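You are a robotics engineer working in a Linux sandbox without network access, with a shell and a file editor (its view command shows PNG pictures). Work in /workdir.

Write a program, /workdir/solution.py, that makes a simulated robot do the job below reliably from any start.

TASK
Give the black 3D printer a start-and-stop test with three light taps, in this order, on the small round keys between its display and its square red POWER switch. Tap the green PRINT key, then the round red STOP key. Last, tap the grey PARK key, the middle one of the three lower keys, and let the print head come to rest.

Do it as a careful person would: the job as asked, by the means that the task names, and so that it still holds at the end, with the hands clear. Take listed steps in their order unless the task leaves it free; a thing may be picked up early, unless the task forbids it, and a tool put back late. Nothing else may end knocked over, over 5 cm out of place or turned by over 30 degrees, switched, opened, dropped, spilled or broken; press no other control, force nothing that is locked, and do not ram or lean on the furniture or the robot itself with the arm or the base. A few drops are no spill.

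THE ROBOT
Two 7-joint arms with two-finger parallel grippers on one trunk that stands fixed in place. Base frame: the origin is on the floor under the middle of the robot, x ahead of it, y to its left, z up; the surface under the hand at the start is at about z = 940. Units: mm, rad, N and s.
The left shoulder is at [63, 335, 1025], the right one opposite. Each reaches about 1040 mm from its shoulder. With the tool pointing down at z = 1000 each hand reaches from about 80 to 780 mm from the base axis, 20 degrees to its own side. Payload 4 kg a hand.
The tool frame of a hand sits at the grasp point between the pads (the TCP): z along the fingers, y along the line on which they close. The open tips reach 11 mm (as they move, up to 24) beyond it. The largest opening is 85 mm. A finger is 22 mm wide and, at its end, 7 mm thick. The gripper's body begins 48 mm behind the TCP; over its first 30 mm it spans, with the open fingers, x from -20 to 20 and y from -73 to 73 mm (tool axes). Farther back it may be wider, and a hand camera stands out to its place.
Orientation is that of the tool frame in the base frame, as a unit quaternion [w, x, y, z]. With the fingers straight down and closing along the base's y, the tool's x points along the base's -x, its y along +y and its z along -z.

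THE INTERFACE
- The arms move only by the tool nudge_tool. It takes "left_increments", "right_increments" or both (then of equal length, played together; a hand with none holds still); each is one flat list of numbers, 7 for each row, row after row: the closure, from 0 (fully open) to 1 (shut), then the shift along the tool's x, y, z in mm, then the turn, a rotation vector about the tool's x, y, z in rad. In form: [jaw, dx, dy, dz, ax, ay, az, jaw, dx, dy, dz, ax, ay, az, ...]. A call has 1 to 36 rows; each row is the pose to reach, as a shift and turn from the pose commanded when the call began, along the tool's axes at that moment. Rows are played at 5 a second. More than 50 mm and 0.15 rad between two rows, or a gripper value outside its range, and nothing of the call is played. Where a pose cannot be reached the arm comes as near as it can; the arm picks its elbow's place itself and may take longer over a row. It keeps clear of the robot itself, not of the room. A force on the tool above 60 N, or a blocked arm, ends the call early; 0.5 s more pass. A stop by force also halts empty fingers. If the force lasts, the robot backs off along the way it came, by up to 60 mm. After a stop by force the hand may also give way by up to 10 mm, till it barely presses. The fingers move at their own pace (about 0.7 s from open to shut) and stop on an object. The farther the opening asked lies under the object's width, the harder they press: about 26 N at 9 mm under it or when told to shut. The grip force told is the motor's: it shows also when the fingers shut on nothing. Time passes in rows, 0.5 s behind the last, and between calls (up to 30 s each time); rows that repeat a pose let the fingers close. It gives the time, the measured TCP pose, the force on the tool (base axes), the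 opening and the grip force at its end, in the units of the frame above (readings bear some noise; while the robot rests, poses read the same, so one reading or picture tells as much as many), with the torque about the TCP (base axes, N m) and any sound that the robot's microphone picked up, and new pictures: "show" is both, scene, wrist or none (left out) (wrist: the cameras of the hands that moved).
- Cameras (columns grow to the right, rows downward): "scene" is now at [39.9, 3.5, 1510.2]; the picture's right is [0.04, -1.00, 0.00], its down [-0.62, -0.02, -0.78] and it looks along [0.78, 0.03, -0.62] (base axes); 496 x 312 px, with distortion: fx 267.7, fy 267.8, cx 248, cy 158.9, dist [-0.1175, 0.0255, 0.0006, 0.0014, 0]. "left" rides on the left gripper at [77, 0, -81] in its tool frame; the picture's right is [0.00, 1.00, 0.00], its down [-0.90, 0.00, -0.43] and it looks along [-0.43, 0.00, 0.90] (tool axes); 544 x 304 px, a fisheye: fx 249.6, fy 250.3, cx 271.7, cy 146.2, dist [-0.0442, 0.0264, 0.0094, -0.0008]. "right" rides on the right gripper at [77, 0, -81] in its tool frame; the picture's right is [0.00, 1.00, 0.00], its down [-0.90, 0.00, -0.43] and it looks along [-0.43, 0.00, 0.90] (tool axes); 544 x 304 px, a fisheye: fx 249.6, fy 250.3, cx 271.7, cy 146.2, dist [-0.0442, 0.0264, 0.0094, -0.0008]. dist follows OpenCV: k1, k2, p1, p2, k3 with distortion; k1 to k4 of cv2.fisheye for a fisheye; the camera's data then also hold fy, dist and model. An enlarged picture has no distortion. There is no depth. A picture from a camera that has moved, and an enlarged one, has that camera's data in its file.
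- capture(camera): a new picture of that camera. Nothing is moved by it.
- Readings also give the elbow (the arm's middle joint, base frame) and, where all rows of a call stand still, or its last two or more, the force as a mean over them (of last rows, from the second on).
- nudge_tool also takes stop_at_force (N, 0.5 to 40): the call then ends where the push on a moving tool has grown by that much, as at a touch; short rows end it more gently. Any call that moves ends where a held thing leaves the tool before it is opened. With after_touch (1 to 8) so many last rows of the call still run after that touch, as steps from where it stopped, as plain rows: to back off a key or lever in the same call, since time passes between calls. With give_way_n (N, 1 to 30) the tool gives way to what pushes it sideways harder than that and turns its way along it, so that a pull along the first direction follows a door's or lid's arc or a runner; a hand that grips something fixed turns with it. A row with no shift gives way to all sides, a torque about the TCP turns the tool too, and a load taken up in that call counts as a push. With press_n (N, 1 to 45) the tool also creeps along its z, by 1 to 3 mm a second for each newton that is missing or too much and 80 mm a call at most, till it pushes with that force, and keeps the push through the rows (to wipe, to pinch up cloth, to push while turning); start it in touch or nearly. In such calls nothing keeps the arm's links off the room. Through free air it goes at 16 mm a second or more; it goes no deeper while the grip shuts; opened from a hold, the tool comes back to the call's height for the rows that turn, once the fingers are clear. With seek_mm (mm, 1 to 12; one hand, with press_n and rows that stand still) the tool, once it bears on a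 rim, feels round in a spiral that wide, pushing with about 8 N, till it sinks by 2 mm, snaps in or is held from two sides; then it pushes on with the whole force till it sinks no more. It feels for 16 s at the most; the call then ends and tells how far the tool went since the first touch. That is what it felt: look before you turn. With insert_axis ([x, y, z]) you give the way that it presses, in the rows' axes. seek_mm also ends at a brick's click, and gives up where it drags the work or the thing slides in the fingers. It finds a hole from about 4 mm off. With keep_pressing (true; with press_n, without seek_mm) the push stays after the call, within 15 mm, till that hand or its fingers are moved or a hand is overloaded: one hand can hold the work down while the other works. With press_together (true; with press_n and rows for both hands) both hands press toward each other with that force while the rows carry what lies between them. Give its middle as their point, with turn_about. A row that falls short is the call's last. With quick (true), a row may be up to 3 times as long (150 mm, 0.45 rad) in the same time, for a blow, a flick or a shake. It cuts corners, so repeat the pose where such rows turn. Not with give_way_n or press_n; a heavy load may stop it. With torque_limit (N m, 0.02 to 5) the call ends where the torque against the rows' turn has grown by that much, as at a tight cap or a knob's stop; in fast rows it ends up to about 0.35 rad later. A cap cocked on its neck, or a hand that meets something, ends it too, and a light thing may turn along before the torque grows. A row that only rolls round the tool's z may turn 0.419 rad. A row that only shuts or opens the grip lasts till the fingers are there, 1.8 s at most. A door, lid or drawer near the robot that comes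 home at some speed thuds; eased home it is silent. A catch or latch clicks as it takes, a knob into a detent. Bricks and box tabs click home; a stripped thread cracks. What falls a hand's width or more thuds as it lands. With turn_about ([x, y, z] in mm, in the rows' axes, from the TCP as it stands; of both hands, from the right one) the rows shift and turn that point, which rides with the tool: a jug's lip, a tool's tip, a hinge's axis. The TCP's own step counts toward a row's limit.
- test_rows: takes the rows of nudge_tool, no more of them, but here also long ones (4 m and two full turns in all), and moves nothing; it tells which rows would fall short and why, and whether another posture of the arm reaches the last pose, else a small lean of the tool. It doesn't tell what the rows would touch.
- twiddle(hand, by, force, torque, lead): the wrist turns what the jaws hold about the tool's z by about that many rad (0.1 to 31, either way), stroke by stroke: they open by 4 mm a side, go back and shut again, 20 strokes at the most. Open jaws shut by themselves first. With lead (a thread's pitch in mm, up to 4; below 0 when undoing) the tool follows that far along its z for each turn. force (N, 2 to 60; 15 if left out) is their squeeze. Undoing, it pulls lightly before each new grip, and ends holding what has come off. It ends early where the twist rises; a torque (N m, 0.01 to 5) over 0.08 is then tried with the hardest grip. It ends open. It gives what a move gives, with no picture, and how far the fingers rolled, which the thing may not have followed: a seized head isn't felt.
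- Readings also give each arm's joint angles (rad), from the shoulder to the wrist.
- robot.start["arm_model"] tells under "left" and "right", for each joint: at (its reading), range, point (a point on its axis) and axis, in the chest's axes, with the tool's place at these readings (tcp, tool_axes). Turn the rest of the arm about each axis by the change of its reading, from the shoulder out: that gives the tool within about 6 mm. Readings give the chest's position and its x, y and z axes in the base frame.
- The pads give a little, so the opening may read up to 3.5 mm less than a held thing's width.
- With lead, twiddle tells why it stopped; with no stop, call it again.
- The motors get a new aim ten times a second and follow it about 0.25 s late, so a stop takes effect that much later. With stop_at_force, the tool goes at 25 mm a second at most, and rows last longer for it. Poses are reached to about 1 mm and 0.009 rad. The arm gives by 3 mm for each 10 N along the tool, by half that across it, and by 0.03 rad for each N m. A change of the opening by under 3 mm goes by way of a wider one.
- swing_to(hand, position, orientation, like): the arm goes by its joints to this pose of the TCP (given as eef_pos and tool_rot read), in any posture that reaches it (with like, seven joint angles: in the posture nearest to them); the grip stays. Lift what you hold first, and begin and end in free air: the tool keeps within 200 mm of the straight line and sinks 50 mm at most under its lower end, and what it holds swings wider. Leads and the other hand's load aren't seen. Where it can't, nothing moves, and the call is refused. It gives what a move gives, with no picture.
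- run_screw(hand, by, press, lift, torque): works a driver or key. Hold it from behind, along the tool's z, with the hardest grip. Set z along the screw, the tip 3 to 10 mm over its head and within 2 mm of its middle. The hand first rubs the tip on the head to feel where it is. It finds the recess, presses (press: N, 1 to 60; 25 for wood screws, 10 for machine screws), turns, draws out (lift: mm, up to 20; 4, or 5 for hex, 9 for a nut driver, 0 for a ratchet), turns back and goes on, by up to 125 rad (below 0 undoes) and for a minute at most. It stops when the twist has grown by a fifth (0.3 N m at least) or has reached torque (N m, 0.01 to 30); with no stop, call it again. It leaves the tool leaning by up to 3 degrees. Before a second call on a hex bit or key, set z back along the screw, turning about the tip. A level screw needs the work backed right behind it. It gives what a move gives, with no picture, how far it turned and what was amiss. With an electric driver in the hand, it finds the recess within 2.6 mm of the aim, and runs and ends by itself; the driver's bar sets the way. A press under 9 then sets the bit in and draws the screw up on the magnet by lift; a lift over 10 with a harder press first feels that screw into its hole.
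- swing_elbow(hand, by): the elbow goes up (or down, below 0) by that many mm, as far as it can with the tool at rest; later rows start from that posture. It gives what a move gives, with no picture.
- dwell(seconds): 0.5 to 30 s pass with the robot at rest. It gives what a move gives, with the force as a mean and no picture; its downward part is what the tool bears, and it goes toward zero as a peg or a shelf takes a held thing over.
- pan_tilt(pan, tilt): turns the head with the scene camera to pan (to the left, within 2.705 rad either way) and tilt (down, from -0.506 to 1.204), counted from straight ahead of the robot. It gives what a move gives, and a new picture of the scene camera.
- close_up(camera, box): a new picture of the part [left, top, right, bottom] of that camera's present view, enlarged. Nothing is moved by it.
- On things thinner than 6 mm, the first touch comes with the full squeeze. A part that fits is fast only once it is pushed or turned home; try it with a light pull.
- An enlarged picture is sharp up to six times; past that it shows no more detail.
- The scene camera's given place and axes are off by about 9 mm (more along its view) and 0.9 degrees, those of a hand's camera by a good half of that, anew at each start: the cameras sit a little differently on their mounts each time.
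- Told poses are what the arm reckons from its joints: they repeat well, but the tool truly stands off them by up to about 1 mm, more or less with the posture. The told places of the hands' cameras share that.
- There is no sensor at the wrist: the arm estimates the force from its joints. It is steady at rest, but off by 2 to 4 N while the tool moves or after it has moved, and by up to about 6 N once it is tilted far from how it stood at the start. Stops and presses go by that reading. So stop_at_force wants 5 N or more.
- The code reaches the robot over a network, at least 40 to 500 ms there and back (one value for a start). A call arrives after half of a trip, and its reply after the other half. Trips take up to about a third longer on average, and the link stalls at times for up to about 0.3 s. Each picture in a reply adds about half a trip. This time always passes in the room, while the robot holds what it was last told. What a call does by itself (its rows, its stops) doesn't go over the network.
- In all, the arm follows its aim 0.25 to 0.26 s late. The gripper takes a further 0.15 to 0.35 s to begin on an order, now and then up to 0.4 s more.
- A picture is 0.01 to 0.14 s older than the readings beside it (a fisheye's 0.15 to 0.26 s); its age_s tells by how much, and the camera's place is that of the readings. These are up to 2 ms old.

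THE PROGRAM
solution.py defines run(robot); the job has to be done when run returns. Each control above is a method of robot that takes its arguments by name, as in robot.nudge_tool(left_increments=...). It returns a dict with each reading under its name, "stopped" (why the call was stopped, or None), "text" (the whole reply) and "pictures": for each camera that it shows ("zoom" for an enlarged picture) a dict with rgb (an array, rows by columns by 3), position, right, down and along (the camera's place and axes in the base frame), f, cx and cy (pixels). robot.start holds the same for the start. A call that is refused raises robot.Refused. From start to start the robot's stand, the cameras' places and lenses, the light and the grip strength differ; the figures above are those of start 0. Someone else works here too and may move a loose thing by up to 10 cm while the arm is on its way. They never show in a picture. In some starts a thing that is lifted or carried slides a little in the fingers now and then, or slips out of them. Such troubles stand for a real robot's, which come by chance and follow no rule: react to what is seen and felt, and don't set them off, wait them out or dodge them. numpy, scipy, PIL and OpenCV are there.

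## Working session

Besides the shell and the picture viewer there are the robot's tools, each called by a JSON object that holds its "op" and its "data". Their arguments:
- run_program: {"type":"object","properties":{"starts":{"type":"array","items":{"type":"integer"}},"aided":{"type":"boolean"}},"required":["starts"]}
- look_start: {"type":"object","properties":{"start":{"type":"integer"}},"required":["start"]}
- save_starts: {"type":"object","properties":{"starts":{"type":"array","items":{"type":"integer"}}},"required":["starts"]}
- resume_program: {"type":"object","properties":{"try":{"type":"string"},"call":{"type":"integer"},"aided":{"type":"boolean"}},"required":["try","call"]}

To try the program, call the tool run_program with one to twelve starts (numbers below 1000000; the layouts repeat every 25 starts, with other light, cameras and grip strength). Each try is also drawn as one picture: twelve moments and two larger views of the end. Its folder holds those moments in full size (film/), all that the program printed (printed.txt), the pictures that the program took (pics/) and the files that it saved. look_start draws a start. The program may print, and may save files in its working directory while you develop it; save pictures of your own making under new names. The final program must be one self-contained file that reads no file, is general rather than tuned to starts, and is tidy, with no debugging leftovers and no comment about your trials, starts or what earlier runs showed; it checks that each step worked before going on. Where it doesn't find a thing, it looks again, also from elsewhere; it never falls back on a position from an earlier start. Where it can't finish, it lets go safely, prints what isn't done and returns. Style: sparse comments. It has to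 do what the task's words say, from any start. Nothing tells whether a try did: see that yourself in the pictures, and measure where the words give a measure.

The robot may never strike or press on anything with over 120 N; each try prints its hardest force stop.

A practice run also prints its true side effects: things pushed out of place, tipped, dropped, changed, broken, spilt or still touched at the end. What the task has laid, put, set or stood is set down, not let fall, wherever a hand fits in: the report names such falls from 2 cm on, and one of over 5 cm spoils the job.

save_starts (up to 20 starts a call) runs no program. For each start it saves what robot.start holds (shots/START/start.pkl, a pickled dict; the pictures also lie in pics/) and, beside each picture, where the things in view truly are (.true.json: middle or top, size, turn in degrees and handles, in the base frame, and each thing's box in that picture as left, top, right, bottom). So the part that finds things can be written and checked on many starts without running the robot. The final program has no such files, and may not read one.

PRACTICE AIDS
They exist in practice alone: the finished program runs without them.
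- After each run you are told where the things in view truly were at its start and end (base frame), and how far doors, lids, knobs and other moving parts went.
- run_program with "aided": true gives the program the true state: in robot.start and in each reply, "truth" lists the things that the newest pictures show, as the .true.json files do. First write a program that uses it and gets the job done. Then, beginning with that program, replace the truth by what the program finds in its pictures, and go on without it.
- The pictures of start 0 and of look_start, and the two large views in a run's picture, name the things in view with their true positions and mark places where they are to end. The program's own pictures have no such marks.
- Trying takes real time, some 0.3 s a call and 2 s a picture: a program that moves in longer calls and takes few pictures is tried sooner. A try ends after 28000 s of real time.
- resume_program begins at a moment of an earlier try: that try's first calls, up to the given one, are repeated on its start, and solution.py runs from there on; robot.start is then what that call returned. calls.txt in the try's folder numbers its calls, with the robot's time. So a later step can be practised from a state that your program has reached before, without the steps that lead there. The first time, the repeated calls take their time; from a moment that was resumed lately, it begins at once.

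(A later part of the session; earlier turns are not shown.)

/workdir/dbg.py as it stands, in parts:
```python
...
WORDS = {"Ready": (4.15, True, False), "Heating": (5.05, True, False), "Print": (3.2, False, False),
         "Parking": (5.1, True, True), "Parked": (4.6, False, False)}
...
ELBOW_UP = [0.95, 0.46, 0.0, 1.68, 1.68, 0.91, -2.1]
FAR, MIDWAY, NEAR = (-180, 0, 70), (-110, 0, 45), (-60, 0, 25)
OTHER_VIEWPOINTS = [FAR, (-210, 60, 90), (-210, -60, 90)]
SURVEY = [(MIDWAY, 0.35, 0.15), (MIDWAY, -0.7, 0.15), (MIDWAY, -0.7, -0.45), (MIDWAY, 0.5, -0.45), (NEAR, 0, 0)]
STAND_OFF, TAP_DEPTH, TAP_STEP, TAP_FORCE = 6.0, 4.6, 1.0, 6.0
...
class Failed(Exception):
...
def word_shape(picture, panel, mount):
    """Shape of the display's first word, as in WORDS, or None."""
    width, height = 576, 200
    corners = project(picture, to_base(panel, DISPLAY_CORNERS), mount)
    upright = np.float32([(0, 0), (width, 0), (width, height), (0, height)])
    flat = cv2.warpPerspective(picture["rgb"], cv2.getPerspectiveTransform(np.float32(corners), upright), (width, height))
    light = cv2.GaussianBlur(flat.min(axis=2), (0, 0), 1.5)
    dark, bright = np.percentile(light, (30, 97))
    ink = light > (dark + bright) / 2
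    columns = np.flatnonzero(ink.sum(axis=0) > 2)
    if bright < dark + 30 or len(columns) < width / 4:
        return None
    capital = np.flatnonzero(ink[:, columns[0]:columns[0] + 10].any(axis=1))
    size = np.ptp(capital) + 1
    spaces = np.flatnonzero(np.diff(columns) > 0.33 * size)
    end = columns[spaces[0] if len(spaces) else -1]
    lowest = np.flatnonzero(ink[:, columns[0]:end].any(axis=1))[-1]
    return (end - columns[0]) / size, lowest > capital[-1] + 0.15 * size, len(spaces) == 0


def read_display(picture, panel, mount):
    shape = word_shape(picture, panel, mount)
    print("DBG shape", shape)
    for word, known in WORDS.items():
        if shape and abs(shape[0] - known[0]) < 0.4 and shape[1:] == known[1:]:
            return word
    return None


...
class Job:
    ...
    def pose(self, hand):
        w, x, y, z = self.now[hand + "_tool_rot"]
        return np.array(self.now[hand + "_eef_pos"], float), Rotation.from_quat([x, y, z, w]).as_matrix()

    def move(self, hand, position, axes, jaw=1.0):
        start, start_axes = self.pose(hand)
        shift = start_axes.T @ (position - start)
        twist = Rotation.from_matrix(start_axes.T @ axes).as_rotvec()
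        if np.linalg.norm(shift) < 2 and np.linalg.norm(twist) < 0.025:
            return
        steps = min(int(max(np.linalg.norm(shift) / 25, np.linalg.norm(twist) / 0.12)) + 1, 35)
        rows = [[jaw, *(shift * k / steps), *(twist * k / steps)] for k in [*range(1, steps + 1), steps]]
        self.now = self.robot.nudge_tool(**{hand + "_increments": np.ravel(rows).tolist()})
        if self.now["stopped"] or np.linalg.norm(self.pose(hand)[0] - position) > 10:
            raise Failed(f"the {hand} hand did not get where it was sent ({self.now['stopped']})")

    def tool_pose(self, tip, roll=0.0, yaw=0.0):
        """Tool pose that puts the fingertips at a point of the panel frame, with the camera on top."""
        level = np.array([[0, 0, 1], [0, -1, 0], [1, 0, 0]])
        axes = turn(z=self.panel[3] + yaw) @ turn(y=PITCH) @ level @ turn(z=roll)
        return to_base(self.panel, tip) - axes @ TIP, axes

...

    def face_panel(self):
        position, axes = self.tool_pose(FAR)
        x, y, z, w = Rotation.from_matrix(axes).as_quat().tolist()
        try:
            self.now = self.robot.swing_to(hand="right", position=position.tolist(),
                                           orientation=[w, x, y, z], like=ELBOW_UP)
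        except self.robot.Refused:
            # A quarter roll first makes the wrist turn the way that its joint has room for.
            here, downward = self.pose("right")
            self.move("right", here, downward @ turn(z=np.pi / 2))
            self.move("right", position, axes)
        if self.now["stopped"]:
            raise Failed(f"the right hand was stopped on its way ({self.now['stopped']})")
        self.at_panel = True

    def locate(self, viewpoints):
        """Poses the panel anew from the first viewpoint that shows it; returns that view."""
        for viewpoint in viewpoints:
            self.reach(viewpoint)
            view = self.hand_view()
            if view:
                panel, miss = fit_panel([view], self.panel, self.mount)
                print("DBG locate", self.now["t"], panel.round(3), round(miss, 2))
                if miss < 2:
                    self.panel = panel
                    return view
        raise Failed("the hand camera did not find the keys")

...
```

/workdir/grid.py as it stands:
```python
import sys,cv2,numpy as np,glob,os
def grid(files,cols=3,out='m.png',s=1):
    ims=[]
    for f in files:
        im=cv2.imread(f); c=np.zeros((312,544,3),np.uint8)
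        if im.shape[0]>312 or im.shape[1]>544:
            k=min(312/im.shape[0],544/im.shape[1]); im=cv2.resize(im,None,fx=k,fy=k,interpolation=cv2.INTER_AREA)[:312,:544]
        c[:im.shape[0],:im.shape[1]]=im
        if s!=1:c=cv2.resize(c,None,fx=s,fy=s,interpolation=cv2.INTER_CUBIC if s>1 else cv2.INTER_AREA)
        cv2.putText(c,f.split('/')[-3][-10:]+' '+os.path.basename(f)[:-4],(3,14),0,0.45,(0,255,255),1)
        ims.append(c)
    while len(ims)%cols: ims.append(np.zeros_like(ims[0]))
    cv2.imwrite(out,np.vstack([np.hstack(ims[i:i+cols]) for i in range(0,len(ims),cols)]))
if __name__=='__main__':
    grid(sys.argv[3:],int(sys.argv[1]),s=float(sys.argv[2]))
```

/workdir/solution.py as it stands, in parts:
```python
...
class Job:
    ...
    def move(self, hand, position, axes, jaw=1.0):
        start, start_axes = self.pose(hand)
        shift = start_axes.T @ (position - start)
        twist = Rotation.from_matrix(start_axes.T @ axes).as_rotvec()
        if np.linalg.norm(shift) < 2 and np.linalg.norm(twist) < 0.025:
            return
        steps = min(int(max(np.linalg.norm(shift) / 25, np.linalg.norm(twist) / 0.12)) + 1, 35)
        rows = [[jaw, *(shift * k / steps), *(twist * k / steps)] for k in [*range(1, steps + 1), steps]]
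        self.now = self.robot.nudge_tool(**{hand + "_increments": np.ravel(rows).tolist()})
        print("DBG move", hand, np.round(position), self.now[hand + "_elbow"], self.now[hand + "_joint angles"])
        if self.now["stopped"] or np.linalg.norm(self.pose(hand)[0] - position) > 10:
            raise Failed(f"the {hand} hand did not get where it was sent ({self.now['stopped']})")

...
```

{"op": "resume_program", "data": {"try": "runs/010_start0", "call": 17}}

```text
start 0: the program ran to its end; ended at 31 s after 3 calls; force stops 0; side effects: none; picture: runs/011_start0/film.png
truly, at the start (base frame, mm): cylinder middle [510.0, 250.0, 1013.0], turned 90.0 degrees; finished tray middle [510.0, 250.0, 957.0], turned 92.0 degrees; bench scale tare button middle [464.0, 440.0, 959.0], slid to -0.0 (shut 0.0, open 2.0); cube with shifted layers middle [631.0, 327.0, 952.0], turned 136.0 degrees; gauge ring middle [685.0, 210.0, 952.0], turned 90.0 degrees
truly, at the end (base frame, mm): printer print key middle [831.0, 64.0, 1112.0], slid to -0.0 (shut 0.0, open 3.0); printer stop key middle [831.0, 12.0, 1112.0], slid to -0.0 (shut 0.0, open 3.0); printer park key middle [831.0, 38.0, 1078.0], slid to -0.0 (shut 0.0, open 3.0); printer heat key middle [831.0, 7.0, 1078.0], slid to -0.0 (shut 0.0, open 3.0); printer home key middle [831.0, 69.0, 1078.0], slid to -0.0 (shut 0.0, open 3.0); printer power switch middle [829.0, 55.0, 1009.0], turned to 12.0 degrees (shut -12.0, open 12.0); print platform middle [810.0, -168.0, 1036.0], slid to 0.0 (shut 0.0, open 160.0); gauge ring middle [685.0, 210.0, 952.0], turned 90.0 degrees; filament printer middle [906.0, -134.0, 1212.0], turned 90.0 degrees; bristle brush middle [810.0, 210.0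, 957.0], turned -170.0 degrees; print head middle [904.0, -123.0, 1289.0], slid to -0.0 (shut -5.0, open 125.0); cylinder middle [510.0, 250.0, 1013.0], turned 90.0 degrees; glue stick cap middle [740.0, 335.0, 1022.0], turned -100.0 degrees; bench scale tare button middle [464.0, 440.0, 959.0], slid to -0.0 (shut 0.0, open 2.0); finished tray middle [510.0, 250.0, 957.0], turned 92.0 degrees; glue stick middle [740.0, 335.0, 982.0], turned -100.0 degrees
truly, parts that move: bench scale tare button slides from 0 (shut) to 2 (open) mm: -0 at the start, -0 to -0 on the way, -0 at the end; printer power switch turns from -12 (shut) to 12 (open) degrees: 12 at the start, 12 to 12 on the way, 12 at the end; upright cable chain slides from -2 (shut) to 168 (open) mm: 0 at the start, 0 to 0 on the way, 0 at the end; print platform slides from 0 (shut) to 160 (open) mm: 0 at the start, 0 to 0 on the way, 0 at the end; print head slides from -5 (shut) to 125 (open) mm: -0 at the start, -0 to -0 on the way, -0 at the end; printer gantry slides from 0 (shut) to 168 (open) mm: 0 at the start, 0 to 0 on the way, 0 at the end; printer print key slides from 0 (shut) to 3 (open) mm: -0 at the start, -0 to -0 on the way, -0 at the end; printer park key slides from 0 (shut) to 3 (open) mm: -0 at the start, -0 to -0 on the way, -0 at the end
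[688.4, 31.6, 1135.5] [195.0, 68.8, 1010.0] [1.285, 1.597, 2.438, 1.117, 1.88, -1.244, -3.061]
```

```bash
cd /workdir; d=$(ls -d runs/*|tail -1); python3 grid.py 3 0.9 $(ls $d/pics/*.png | tail -3); python3 - <<'E'
s=open('/workdir/dbg.py').read()
s=s.replace('''        if self.now["stopped"] or np.linalg.norm(self.pose(hand)[0] - position) > 10:''','''        print("DBG move", hand, np.round(position), self.now[hand + "_elbow"], self.now[hand + "_joint angles"])
        if self.now["stopped"] or np.linalg.norm(self.pose(hand)[0] - position) > 10:''')
s=s.replace('print("DBG shape", shape)','').replace('print("DBG locate", self.now["t"], panel.round(3), round(miss, 2))','')
open('/workdir/solution.py','w').write(s)
E
```

```text
(no output)
```

View /workdir/m.png

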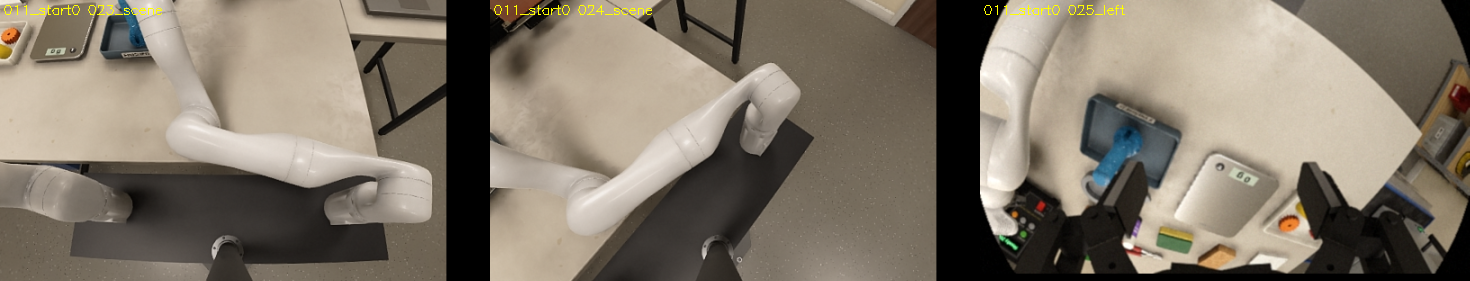

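{"op": "run_program", "data": {"starts": [0]}}

```text
start 0: the program ran to its end; ended at 68 s after 41 calls; force stops 0; side effects: none; picture: runs/012_start0/film.png
truly, at the start (base frame, mm): cylinder middle [510.0, 250.0, 1013.0], turned 90.0 degrees; finished tray middle [510.0, 250.0, 957.0], turned 92.0 degrees; bench scale tare button middle [464.0, 440.0, 959.0], slid to -0.0 (shut 0.0, open 2.0); cube with shifted layers middle [631.0, 327.0, 952.0], turned 136.0 degrees; gauge ring middle [685.0, 210.0, 952.0], turned 90.0 degrees
truly, at the end (base frame, mm): printer print key middle [831.0, 64.0, 1112.0], slid to -0.0 (shut 0.0, open 3.0); printer stop key middle [831.0, 12.0, 1112.0], slid to -0.0 (shut 0.0, open 3.0); printer park key middle [831.0, 38.0, 1078.0], slid to -0.0 (shut 0.0, open 3.0); cylinder middle [510.0, 250.0, 1013.0], turned 90.0 degrees; printer home key middle [831.0, 69.0, 1078.0], slid to -0.0 (shut 0.0, open 3.0); printer heat key middle [831.0, 7.0, 1078.0], slid to -0.0 (shut 0.0, open 3.0); gauge ring middle [685.0, 210.0, 952.0], turned 90.0 degrees; finished tray middle [510.0, 250.0, 957.0], turned 92.0 degrees; printer power switch middle [829.0, 55.0, 1009.0], turned to 12.0 degrees (shut -12.0, open 12.0); upright cable chain middle [879.0, -44.0, 1155.0], slid to 0.5 (shut -2.0, open 168.0); bench scale tare button middle [464.0, 440.0, 959.0], slid to -0.0 (shut 0.0, open 2.0); print platform middle [810.0, -168.0, 1036.0], slid to 0.0 (shut 0.0, open 160.0); bristle brush middle [810.0, 210.0, 957.0], turned -170.0 degrees; cube with shifted layers middle [631.0, 327.0, 952.0], turned 136.0 degrees; glue stick cap middle [740.0, 335.0, 1022.0], turned -100.0 degrees; glue stick middle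 [740.0, 335.0, 982.0], turned -100.0 degrees
truly, parts that move: bench scale tare button slides from 0 (shut) to 2 (open) mm: -0 at the start, -0 to -0 on the way, -0 at the end; printer print key slides from 0 (shut) to 3 (open) mm: -0 at the start, -0 to -0 on the way, -0 at the end; printer stop key slides from 0 (shut) to 3 (open) mm: -0 at the start, -0 to -0 on the way, -0 at the end; printer park key slides from 0 (shut) to 3 (open) mm: -0 at the start, -0 to -0 on the way, -0 at the end; printer heat key slides from 0 (shut) to 3 (open) mm: -0 at the start, -0 to -0 on the way, -0 at the end; printer home key slides from 0 (shut) to 3 (open) mm: -0 at the start, -0 to -0 on the way, -0 at the end; printer power switch turns from -12 (shut) to 12 (open) degrees: 12 at the start, 12 to 12 on the way, 12 at the end; upright cable chain slides from -2 (shut) to 168 (open) mm: 0 at the start, 0 to 55 on the way, 0.5 at the end
DBG move left [ 304.  360. 1242.] [9.9, 348.2, 1442.0] [0.23, -0.131, 0.286, 1.342, 0.038, 1.927, 2.709]
DBG scene 2 [ 836.503   21.46  1100.3     -0.004] 0.46600890548386487
DBG move right [ 689.   30. 1123.] [226.9, -204.8, 1390.0] [0.67, 0.52, -0.124, 1.695, 2.037, 0.705, -2.62]
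DBG move right [ 690.   22. 1125.] [209.1, -192.1, 1393.0] [0.771, 0.503, 0.044, 1.709, 2.035, 0.63, -1.618]
DBG move right [ 689.   37. 1125.] [241.9, -72.0, 1303.0] [0.972, 0.846, 0.07, 1.044, 1.326, 1.292, -1.129]
DBG move right [ 693.   46. 1124.] [235.0, -59.0, 1295.0] [1.016, 0.871, 0.168, 1.0, 1.248, 1.26, -2.302]
DBG move right [ 739.   31. 1103.] [231.9, -132.0, 1354.0] [0.874, 0.67, 0.192, 1.485, 1.759, 0.663, -2.175]
DBG survey 6 [ 827.344   40.024 1078.517    0.001] [-7.817 -1.338  2.427  0.    -0.003  0.001] 0.53
DBG move right [ 742.   40. 1102.] [236.2, -126.9, 1348.9] [0.876, 0.689, 0.187, 1.452, 1.735, 0.667, -2.15]
Before the test the display reads Ready
DBG move right [ 796.   66. 1111.] [273.0, -116.0, 1317.9] [0.806, 0.798, 0.15, 1.19, 1.569, 0.63, -1.901]
DBG tap PRINT 41.5 [796.4, 65.7, 1111.6] None ['heard: click']
DBG move right [ 742.   40. 1102.] [234.9, -127.1, 1349.0] [0.878, 0.689, 0.188, 1.45, 1.726, 0.667, -2.142]
PRINT tapped: a click heard, the display reads Heating
DBG move right [ 796.   14. 1111.] [265.0, -136.9, 1338.0] [0.775, 0.728, 0.194, 1.337, 1.7, 0.567, -2.058]
DBG tap STOP 48.3 [796.9, 13.7, 1111.0] None ['heard: click']
DBG move right [ 742.   40. 1102.] [235.8, -129.0, 1350.0] [0.869, 0.684, 0.178, 1.452, 1.735, 0.667, -2.142]
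STOP tapped: a click heard, the display reads Ready
DBG move right [ 796.   40. 1077.] [276.1, -116.2, 1315.2] [0.799, 0.806, 0.185, 1.311, 1.752, 0.607, -2.143]
DBG tap PARK 55.2 [796.1, 39.8, 1077.6] None ['heard: click']
DBG move right [ 742.   40. 1102.] [237.0, -130.0, 1350.1] [0.864, 0.684, 0.168, 1.454, 1.742, 0.67, -2.145]
PARK tapped: a click heard, the display reads Parking
DBG move right [ 622.   40. 1147.] [160.8, -166.1, 1399.0] [1.049, 0.473, 0.143, 1.677, 1.646, 0.855, -2.101]
DBG change 0.04838709677419355 2.031120970934658
DBG change 0.0 0.3113383066221276
The print head is at rest, the display reads Parked
DBG move right [ 562.   41. 1146.] [135.1, -178.9, 1410.0] [1.143, 0.41, 0.103, 1.785, 1.62, 0.974, -2.142]
```

```bash
cd /workdir; python3 - <<'E'
s=open('dbg.py').read()
def rep(a,b):
    global s
    assert s.count(a)==1,a
    s=s.replace(a,b)
i=s.index("    def face_panel");j=s.index("    def locate")
s=s[:i]+'''    def face_panel(self):
        """Swings by the joints, so that the elbow stays high and the wrist has room to roll."""
        for viewpoint in VIEWPOINTS:
            position, axes = self.tool_pose(viewpoint)
            x, y, z, w = Rotation.from_matrix(axes).as_quat().tolist()
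            try:
                self.now = self.robot.swing_to(hand="right", position=position.tolist(),
                                               orientation=[w, x, y, z], like=ELBOW_UP)
            except self.robot.Refused:
                continue
            self.check_arrival("right", position)
            self.at_panel = True
            return
        raise Failed("the right hand cannot be brought before the panel")

'''+s[j:]
s=s.replace("OTHER_VIEWPOINTS","VIEWPOINTS")
rep("VIEWPOINTS = [FAR, (-210, 60, 90), (-210, -60, 90)]","VIEWPOINTS = [FAR, (-210, -60, 90), (-210, 60, 90)]")
rep('''        if self.now["stopped"] or np.linalg.norm(self.pose(hand)[0] - position) > 10:
            raise Failed(f"the {hand} hand did not get where it was sent ({self.now['stopped']})")
''','''        self.check_arrival(hand, position)
''')
rep('''    def move(self''','''    def check_arrival(self, hand, position):
        if self.now["stopped"] or np.linalg.norm(self.pose(hand)[0] - position) > 10:
            raise Failed(f"the {hand} hand did not get where it was sent ({self.now['stopped']})")

    def move(self''')
rep("SURVEY = [(MIDWAY, 0.35, 0.15), (MIDWAY, -0.7, 0.15), (MIDWAY, -0.7, -0.45), (MIDWAY, 0.5, -0.45), (NEAR, 0, 0)]",
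"""SURVEY = [(MIDWAY, 0.25, 0.12), (MIDWAY, -0.75, 0.12), (MIDWAY, -0.7, -0.45),
          (MIDWAY, 0.45, -0.45), (NEAR, 0, 0)]  # place, roll, yaw""")
rep('''        for word, known in WORDS.items():''' if False else '''        if shape and abs(shape[0] - known[0]) < 0.4 and shape[1:] == known[1:]:''','''        if shape and abs(shape[0] - known[0]) < 0.4 and shape[1:] == known[1:]:''')
rep('''    flat = cv2.warpPerspective(picture["rgb"], cv2.getPerspectiveTransform(np.float32(corners), upright), (width, height))
''','''    warp = cv2.getPerspectiveTransform(np.float32(corners), upright)
    flat = cv2.warpPerspective(picture["rgb"], warp, (width, height))
''')
rep('''    capital = np.flatnonzero(ink[:, columns[0]:columns[0] + 10].any(axis=1))
    size = np.ptp(capital) + 1
''','''    capital = np.flatnonzero(ink[:, columns[0]:columns[0] + 10].any(axis=1))
    size = np.ptp(capital) + 1
''')
rep("ink[:, columns[0]:end].any","ink[:, columns[0]:end + 1].any")
open('dbg.py','w').write(s)
s=''.join(l for l in s.splitlines(True) if 'DBG' not in l)
open('solution.py','w').write(s)
open('final.py','w').write(s)
E
python3 -m pyflakes solution.py 2>/dev/null; python3 -c "import solution"; awk 'length>120' solution.py; sed -n '160,400p' solution.py
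```

```text
def changed(before, after):
    a, b = (cv2.GaussianBlur(rgb.mean(axis=2), (0, 0), 1.5) for rgb in (before, after))
    return np.mean(np.abs(a / a.mean() - b / b.mean()) > 0.4) > 0.001


class Job:
    def __init__(self, robot):
        self.robot = robot
        self.now = robot.start
        self.panel = None
        self.mount = AS_TOLD
        self.at_panel = False
        self.scene = robot.start["pictures"]["scene"]
        self.lens = robot.start["pictures"]["right"]
        position, axes = self.pose("right")
        self.camera_offset = axes.T @ (self.lens["position"] - position)
        self.camera_turn = axes.T @ camera_axes(self.lens)

    def pose(self, hand):
        w, x, y, z = self.now[hand + "_tool_rot"]
        return np.array(self.now[hand + "_eef_pos"], float), Rotation.from_quat([x, y, z, w]).as_matrix()

    def check_arrival(self, hand, position):
        if self.now["stopped"] or np.linalg.norm(self.pose(hand)[0] - position) > 10:
            raise Failed(f"the {hand} hand did not get where it was sent ({self.now['stopped']})")

    def move(self, hand, position, axes, jaw=1.0):
        start, start_axes = self.pose(hand)
        shift = start_axes.T @ (position - start)
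        twist = Rotation.from_matrix(start_axes.T @ axes).as_rotvec()
        if np.linalg.norm(shift) < 2 and np.linalg.norm(twist) < 0.025:
            return
        steps = min(int(max(np.linalg.norm(shift) / 25, np.linalg.norm(twist) / 0.12)) + 1, 35)
        rows = [[jaw, *(shift * k / steps), *(twist * k / steps)] for k in [*range(1, steps + 1), steps]]
        self.now = self.robot.nudge_tool(**{hand + "_increments": np.ravel(rows).tolist()})
        self.check_arrival(hand, position)

    def tool_pose(self, tip, roll=0.0, yaw=0.0):
        """Tool pose that puts the fingertips at a point of the panel frame, with the camera on top."""
        level = np.array([[0, 0, 1], [0, -1, 0], [1, 0, 0]])
        axes = turn(z=self.panel[3] + yaw) @ turn(y=PITCH) @ level @ turn(z=roll)
        return to_base(self.panel, tip) - axes @ TIP, axes

    def reach(self, tip, roll=0.0, yaw=0.0):
        self.move("right", *self.tool_pose(tip, roll, yaw))

    def zoom(self, camera, centre, half_width, half_height):
        height, width = self.robot.start["pictures"][camera]["rgb"].shape[:2]
        u = np.clip(centre[0], half_width, width - half_width)
        v = np.clip(centre[1], half_height, height - half_height)
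        box = [int(u - half_width), int(v - half_height), int(u + half_width), int(v + half_height)]
        return self.robot.close_up(camera=camera, box=box)["pictures"]["zoom"]

    def hand_view(self):
        """An enlarged hand picture of the panel with its keys' pixels, or None."""
        position, axes = self.pose("right")
        local = self.camera_turn.T @ (axes.T @ (to_base(self.panel, PANEL_MIDDLE) - position) - self.camera_offset)
        aside = max(np.hypot(*local[:2]), 1e-6)
        centre = self.lens["f"] * np.arctan2(aside, local[2]) * local[:2] / aside + (self.lens["cx"], self.lens["cy"])
        for radius in (75, 100, 160):
            half = min(self.lens["f"] * np.arctan2(radius, np.linalg.norm(local)), 145)
            picture = self.zoom("right", centre, half, half)
            pixels = find_keys(picture["rgb"])
            if pixels is not None:
                return picture, pixels
        return None

    def get_ready(self):
        position, axes = self.pose("left")
        aside = np.array([position[0] - 30, max(position[1], 360), position[2] + 20])
        self.move("left", aside, turn(z=0.5) @ axes, jaw=0.0)
        for _ in range(2):
            self.now = self.robot.nudge_tool(right_increments=[1, 0, 0, 0, 0, 0, 0] * 3)
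            if self.now["right_finger_gap"] < 3:
                return
        raise Failed("the right fingers did not shut")

    def scene_view(self, centre):
        """Poses the panel from a part of the head's picture, if it shows there."""
        picture = self.zoom("scene", centre, 76, 48)
        pixels = find_keys(picture["rgb"])
        if pixels is None:
            return False
        ray = camera_axes(picture) @ np.append((pixels[-1] - (picture["cx"], picture["cy"])) / picture["f"], 1)
        depth = picture["f"] * np.linalg.norm(KEY_MIDDLES[0] - KEY_MIDDLES[1]) / np.linalg.norm(pixels[0] - pixels[1])
        guess = np.append(picture["position"] + depth * ray, 0)
        views = [(picture, pixels)]
        closer = self.zoom("scene", project(self.scene, guess[:3]), 42, 26)
        pixels = find_keys(closer["rgb"])
        if pixels is not None:
            views.append((closer, pixels))
        self.panel, miss = fit_panel(views, guess)
        return miss < 3

    def find_panel(self):
        tiles = sorted(itertools.product((0, -110, 110), (0, -60, 60)), key=np.linalg.norm)
        for pan, tilt in ((0, 0.5), (0.4, 0.4), (-0.4, 0.6)):
            self.now = self.robot.pan_tilt(pan=pan, tilt=tilt)
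            self.scene = self.now["pictures"]["scene"]
            if any(self.scene_view((self.scene["cx"] + du, self.scene["cy"] + dv)) for du, dv in tiles):
                return
        raise Failed("the printer's keys were not found")

    def face_panel(self):
        """Swings by the joints, so that the elbow stays high and the wrist has room to roll."""
        for viewpoint in VIEWPOINTS:
            position, axes = self.tool_pose(viewpoint)
            x, y, z, w = Rotation.from_matrix(axes).as_quat().tolist()
            try:
                self.now = self.robot.swing_to(hand="right", position=position.tolist(),
                                               orientation=[w, x, y, z], like=ELBOW_UP)
            except self.robot.Refused:
                continue
            self.check_arrival("right", position)
            self.at_panel = True
            return
        raise Failed("the right hand cannot be brought before the panel")

    def locate(self, viewpoints):
        """Poses the panel anew from the first viewpoint that shows it; returns that view."""
        for viewpoint in viewpoints:
            self.reach(viewpoint)
            view = self.hand_view()
            if view:
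                panel, miss = fit_panel([view], self.panel, self.mount)
                if miss < 2:
                    self.panel = panel
                    return view
        raise Failed("the hand camera did not find the keys")

    def survey(self):
        """Rolled and yawed views tell the camera's offset on its mount from the panel's place."""
        for _ in range(3):
            views = [self.locate(VIEWPOINTS)]
            for place in SURVEY:
                self.reach(*place)
                view = self.hand_view()
                if view:
                    views.append(view)
            panel, mount, miss = fit_panel_and_mount(views, self.panel)
            if len(views) >= len(SURVEY) and miss < 2:
                self.panel, self.mount = panel, mount
                return
        raise Failed("the keys' place could not be measured")

    def status(self):
        """Looks at the panel again; returns the display's first word, or None."""
        for viewpoint in (NEAR, MIDWAY):
            picture, _ = self.locate([viewpoint, *VIEWPOINTS])
            word = read_display(picture, self.panel, self.mount)
            if word:
                return word
        return None

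    def tap(self, key, depth):
        """Creeps onto the key and backs off in the same call; tells whether it clicked."""
        def before_key(x):
            return self.tool_pose(np.add(KEYS[key], (x, 0, 0)))
        self.move("right", *before_key(-STAND_OFF))
        start, axes = self.pose("right")
        marks = [*np.arange(TAP_STEP - STAND_OFF, depth, TAP_STEP), depth, depth, depth - 5, depth - 10]
        rows = [[1, *(axes.T @ (before_key(x)[0] - start)), 0, 0, 0] for x in marks]
        self.now = self.robot.nudge_tool(right_increments=np.ravel(rows).tolist(),
                                         stop_at_force=TAP_FORCE, after_touch=2)
        return any(line.startswith("heard") and "click" in line for line in self.now["text"].splitlines())

    def press(self, key, answers):
        for attempt in range(4):
            clicked = self.tap(key, TAP_DEPTH + 2 * attempt)
            word = self.status()
            if word not in answers:
                self.now = self.robot.dwell(seconds=1)
                word = self.status()
            if word in answers or (clicked and word is None):
                print(f"{key} tapped: {'a' if clicked else 'no'} click heard, the display reads {word}")
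                return
        raise Failed(f"the printer did not answer to {key}")

    def await_rest(self):
        def head_picture():
            return self.zoom("scene", project(self.scene, to_base(self.panel, HEAD_SPACE)), 76, 56)["rgb"]
        self.reach(FAR)
        for _ in range(20):
            word = read_display(self.locate(VIEWPOINTS)[0], self.panel, self.mount)
            before = head_picture()
            self.now = self.robot.dwell(seconds=2)
            if not changed(before, head_picture()) and word in ("Parked", None):
                print(f"The print head is at rest, the display reads {word}")
                return
        raise Failed("the print head was not seen to come to rest")

    def withdraw(self):
        if self.at_panel:
            position, axes = self.pose("right")
            inward = turn(z=self.panel[3])[:, 0]
            gap = (self.panel[:3] - position - axes @ TIP) @ inward
            self.move("right", position - max(CLEARANCE - gap, 0) * inward, axes)


def run(robot):
    job = Job(robot)
    undone = [f"tap {key}" for key, _ in TAPS] + ["see the print head at rest"]
    try:
        job.get_ready()
        job.find_panel()
        job.face_panel()
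        job.survey()
        print(f"Before the test the display reads {job.status()}")
        for key, answers in TAPS:
            job.press(key, answers)
            undone.pop(0)
        job.await_rest()
    except (Failed, robot.Refused) as trouble:
        print(f"Not done: {', '.join(undone)}. Reason: {trouble}")
    try:
        job.withdraw()
    except (Failed, robot.Refused) as trouble:
        print(f"The hand could not be drawn further back: {trouble}")
```

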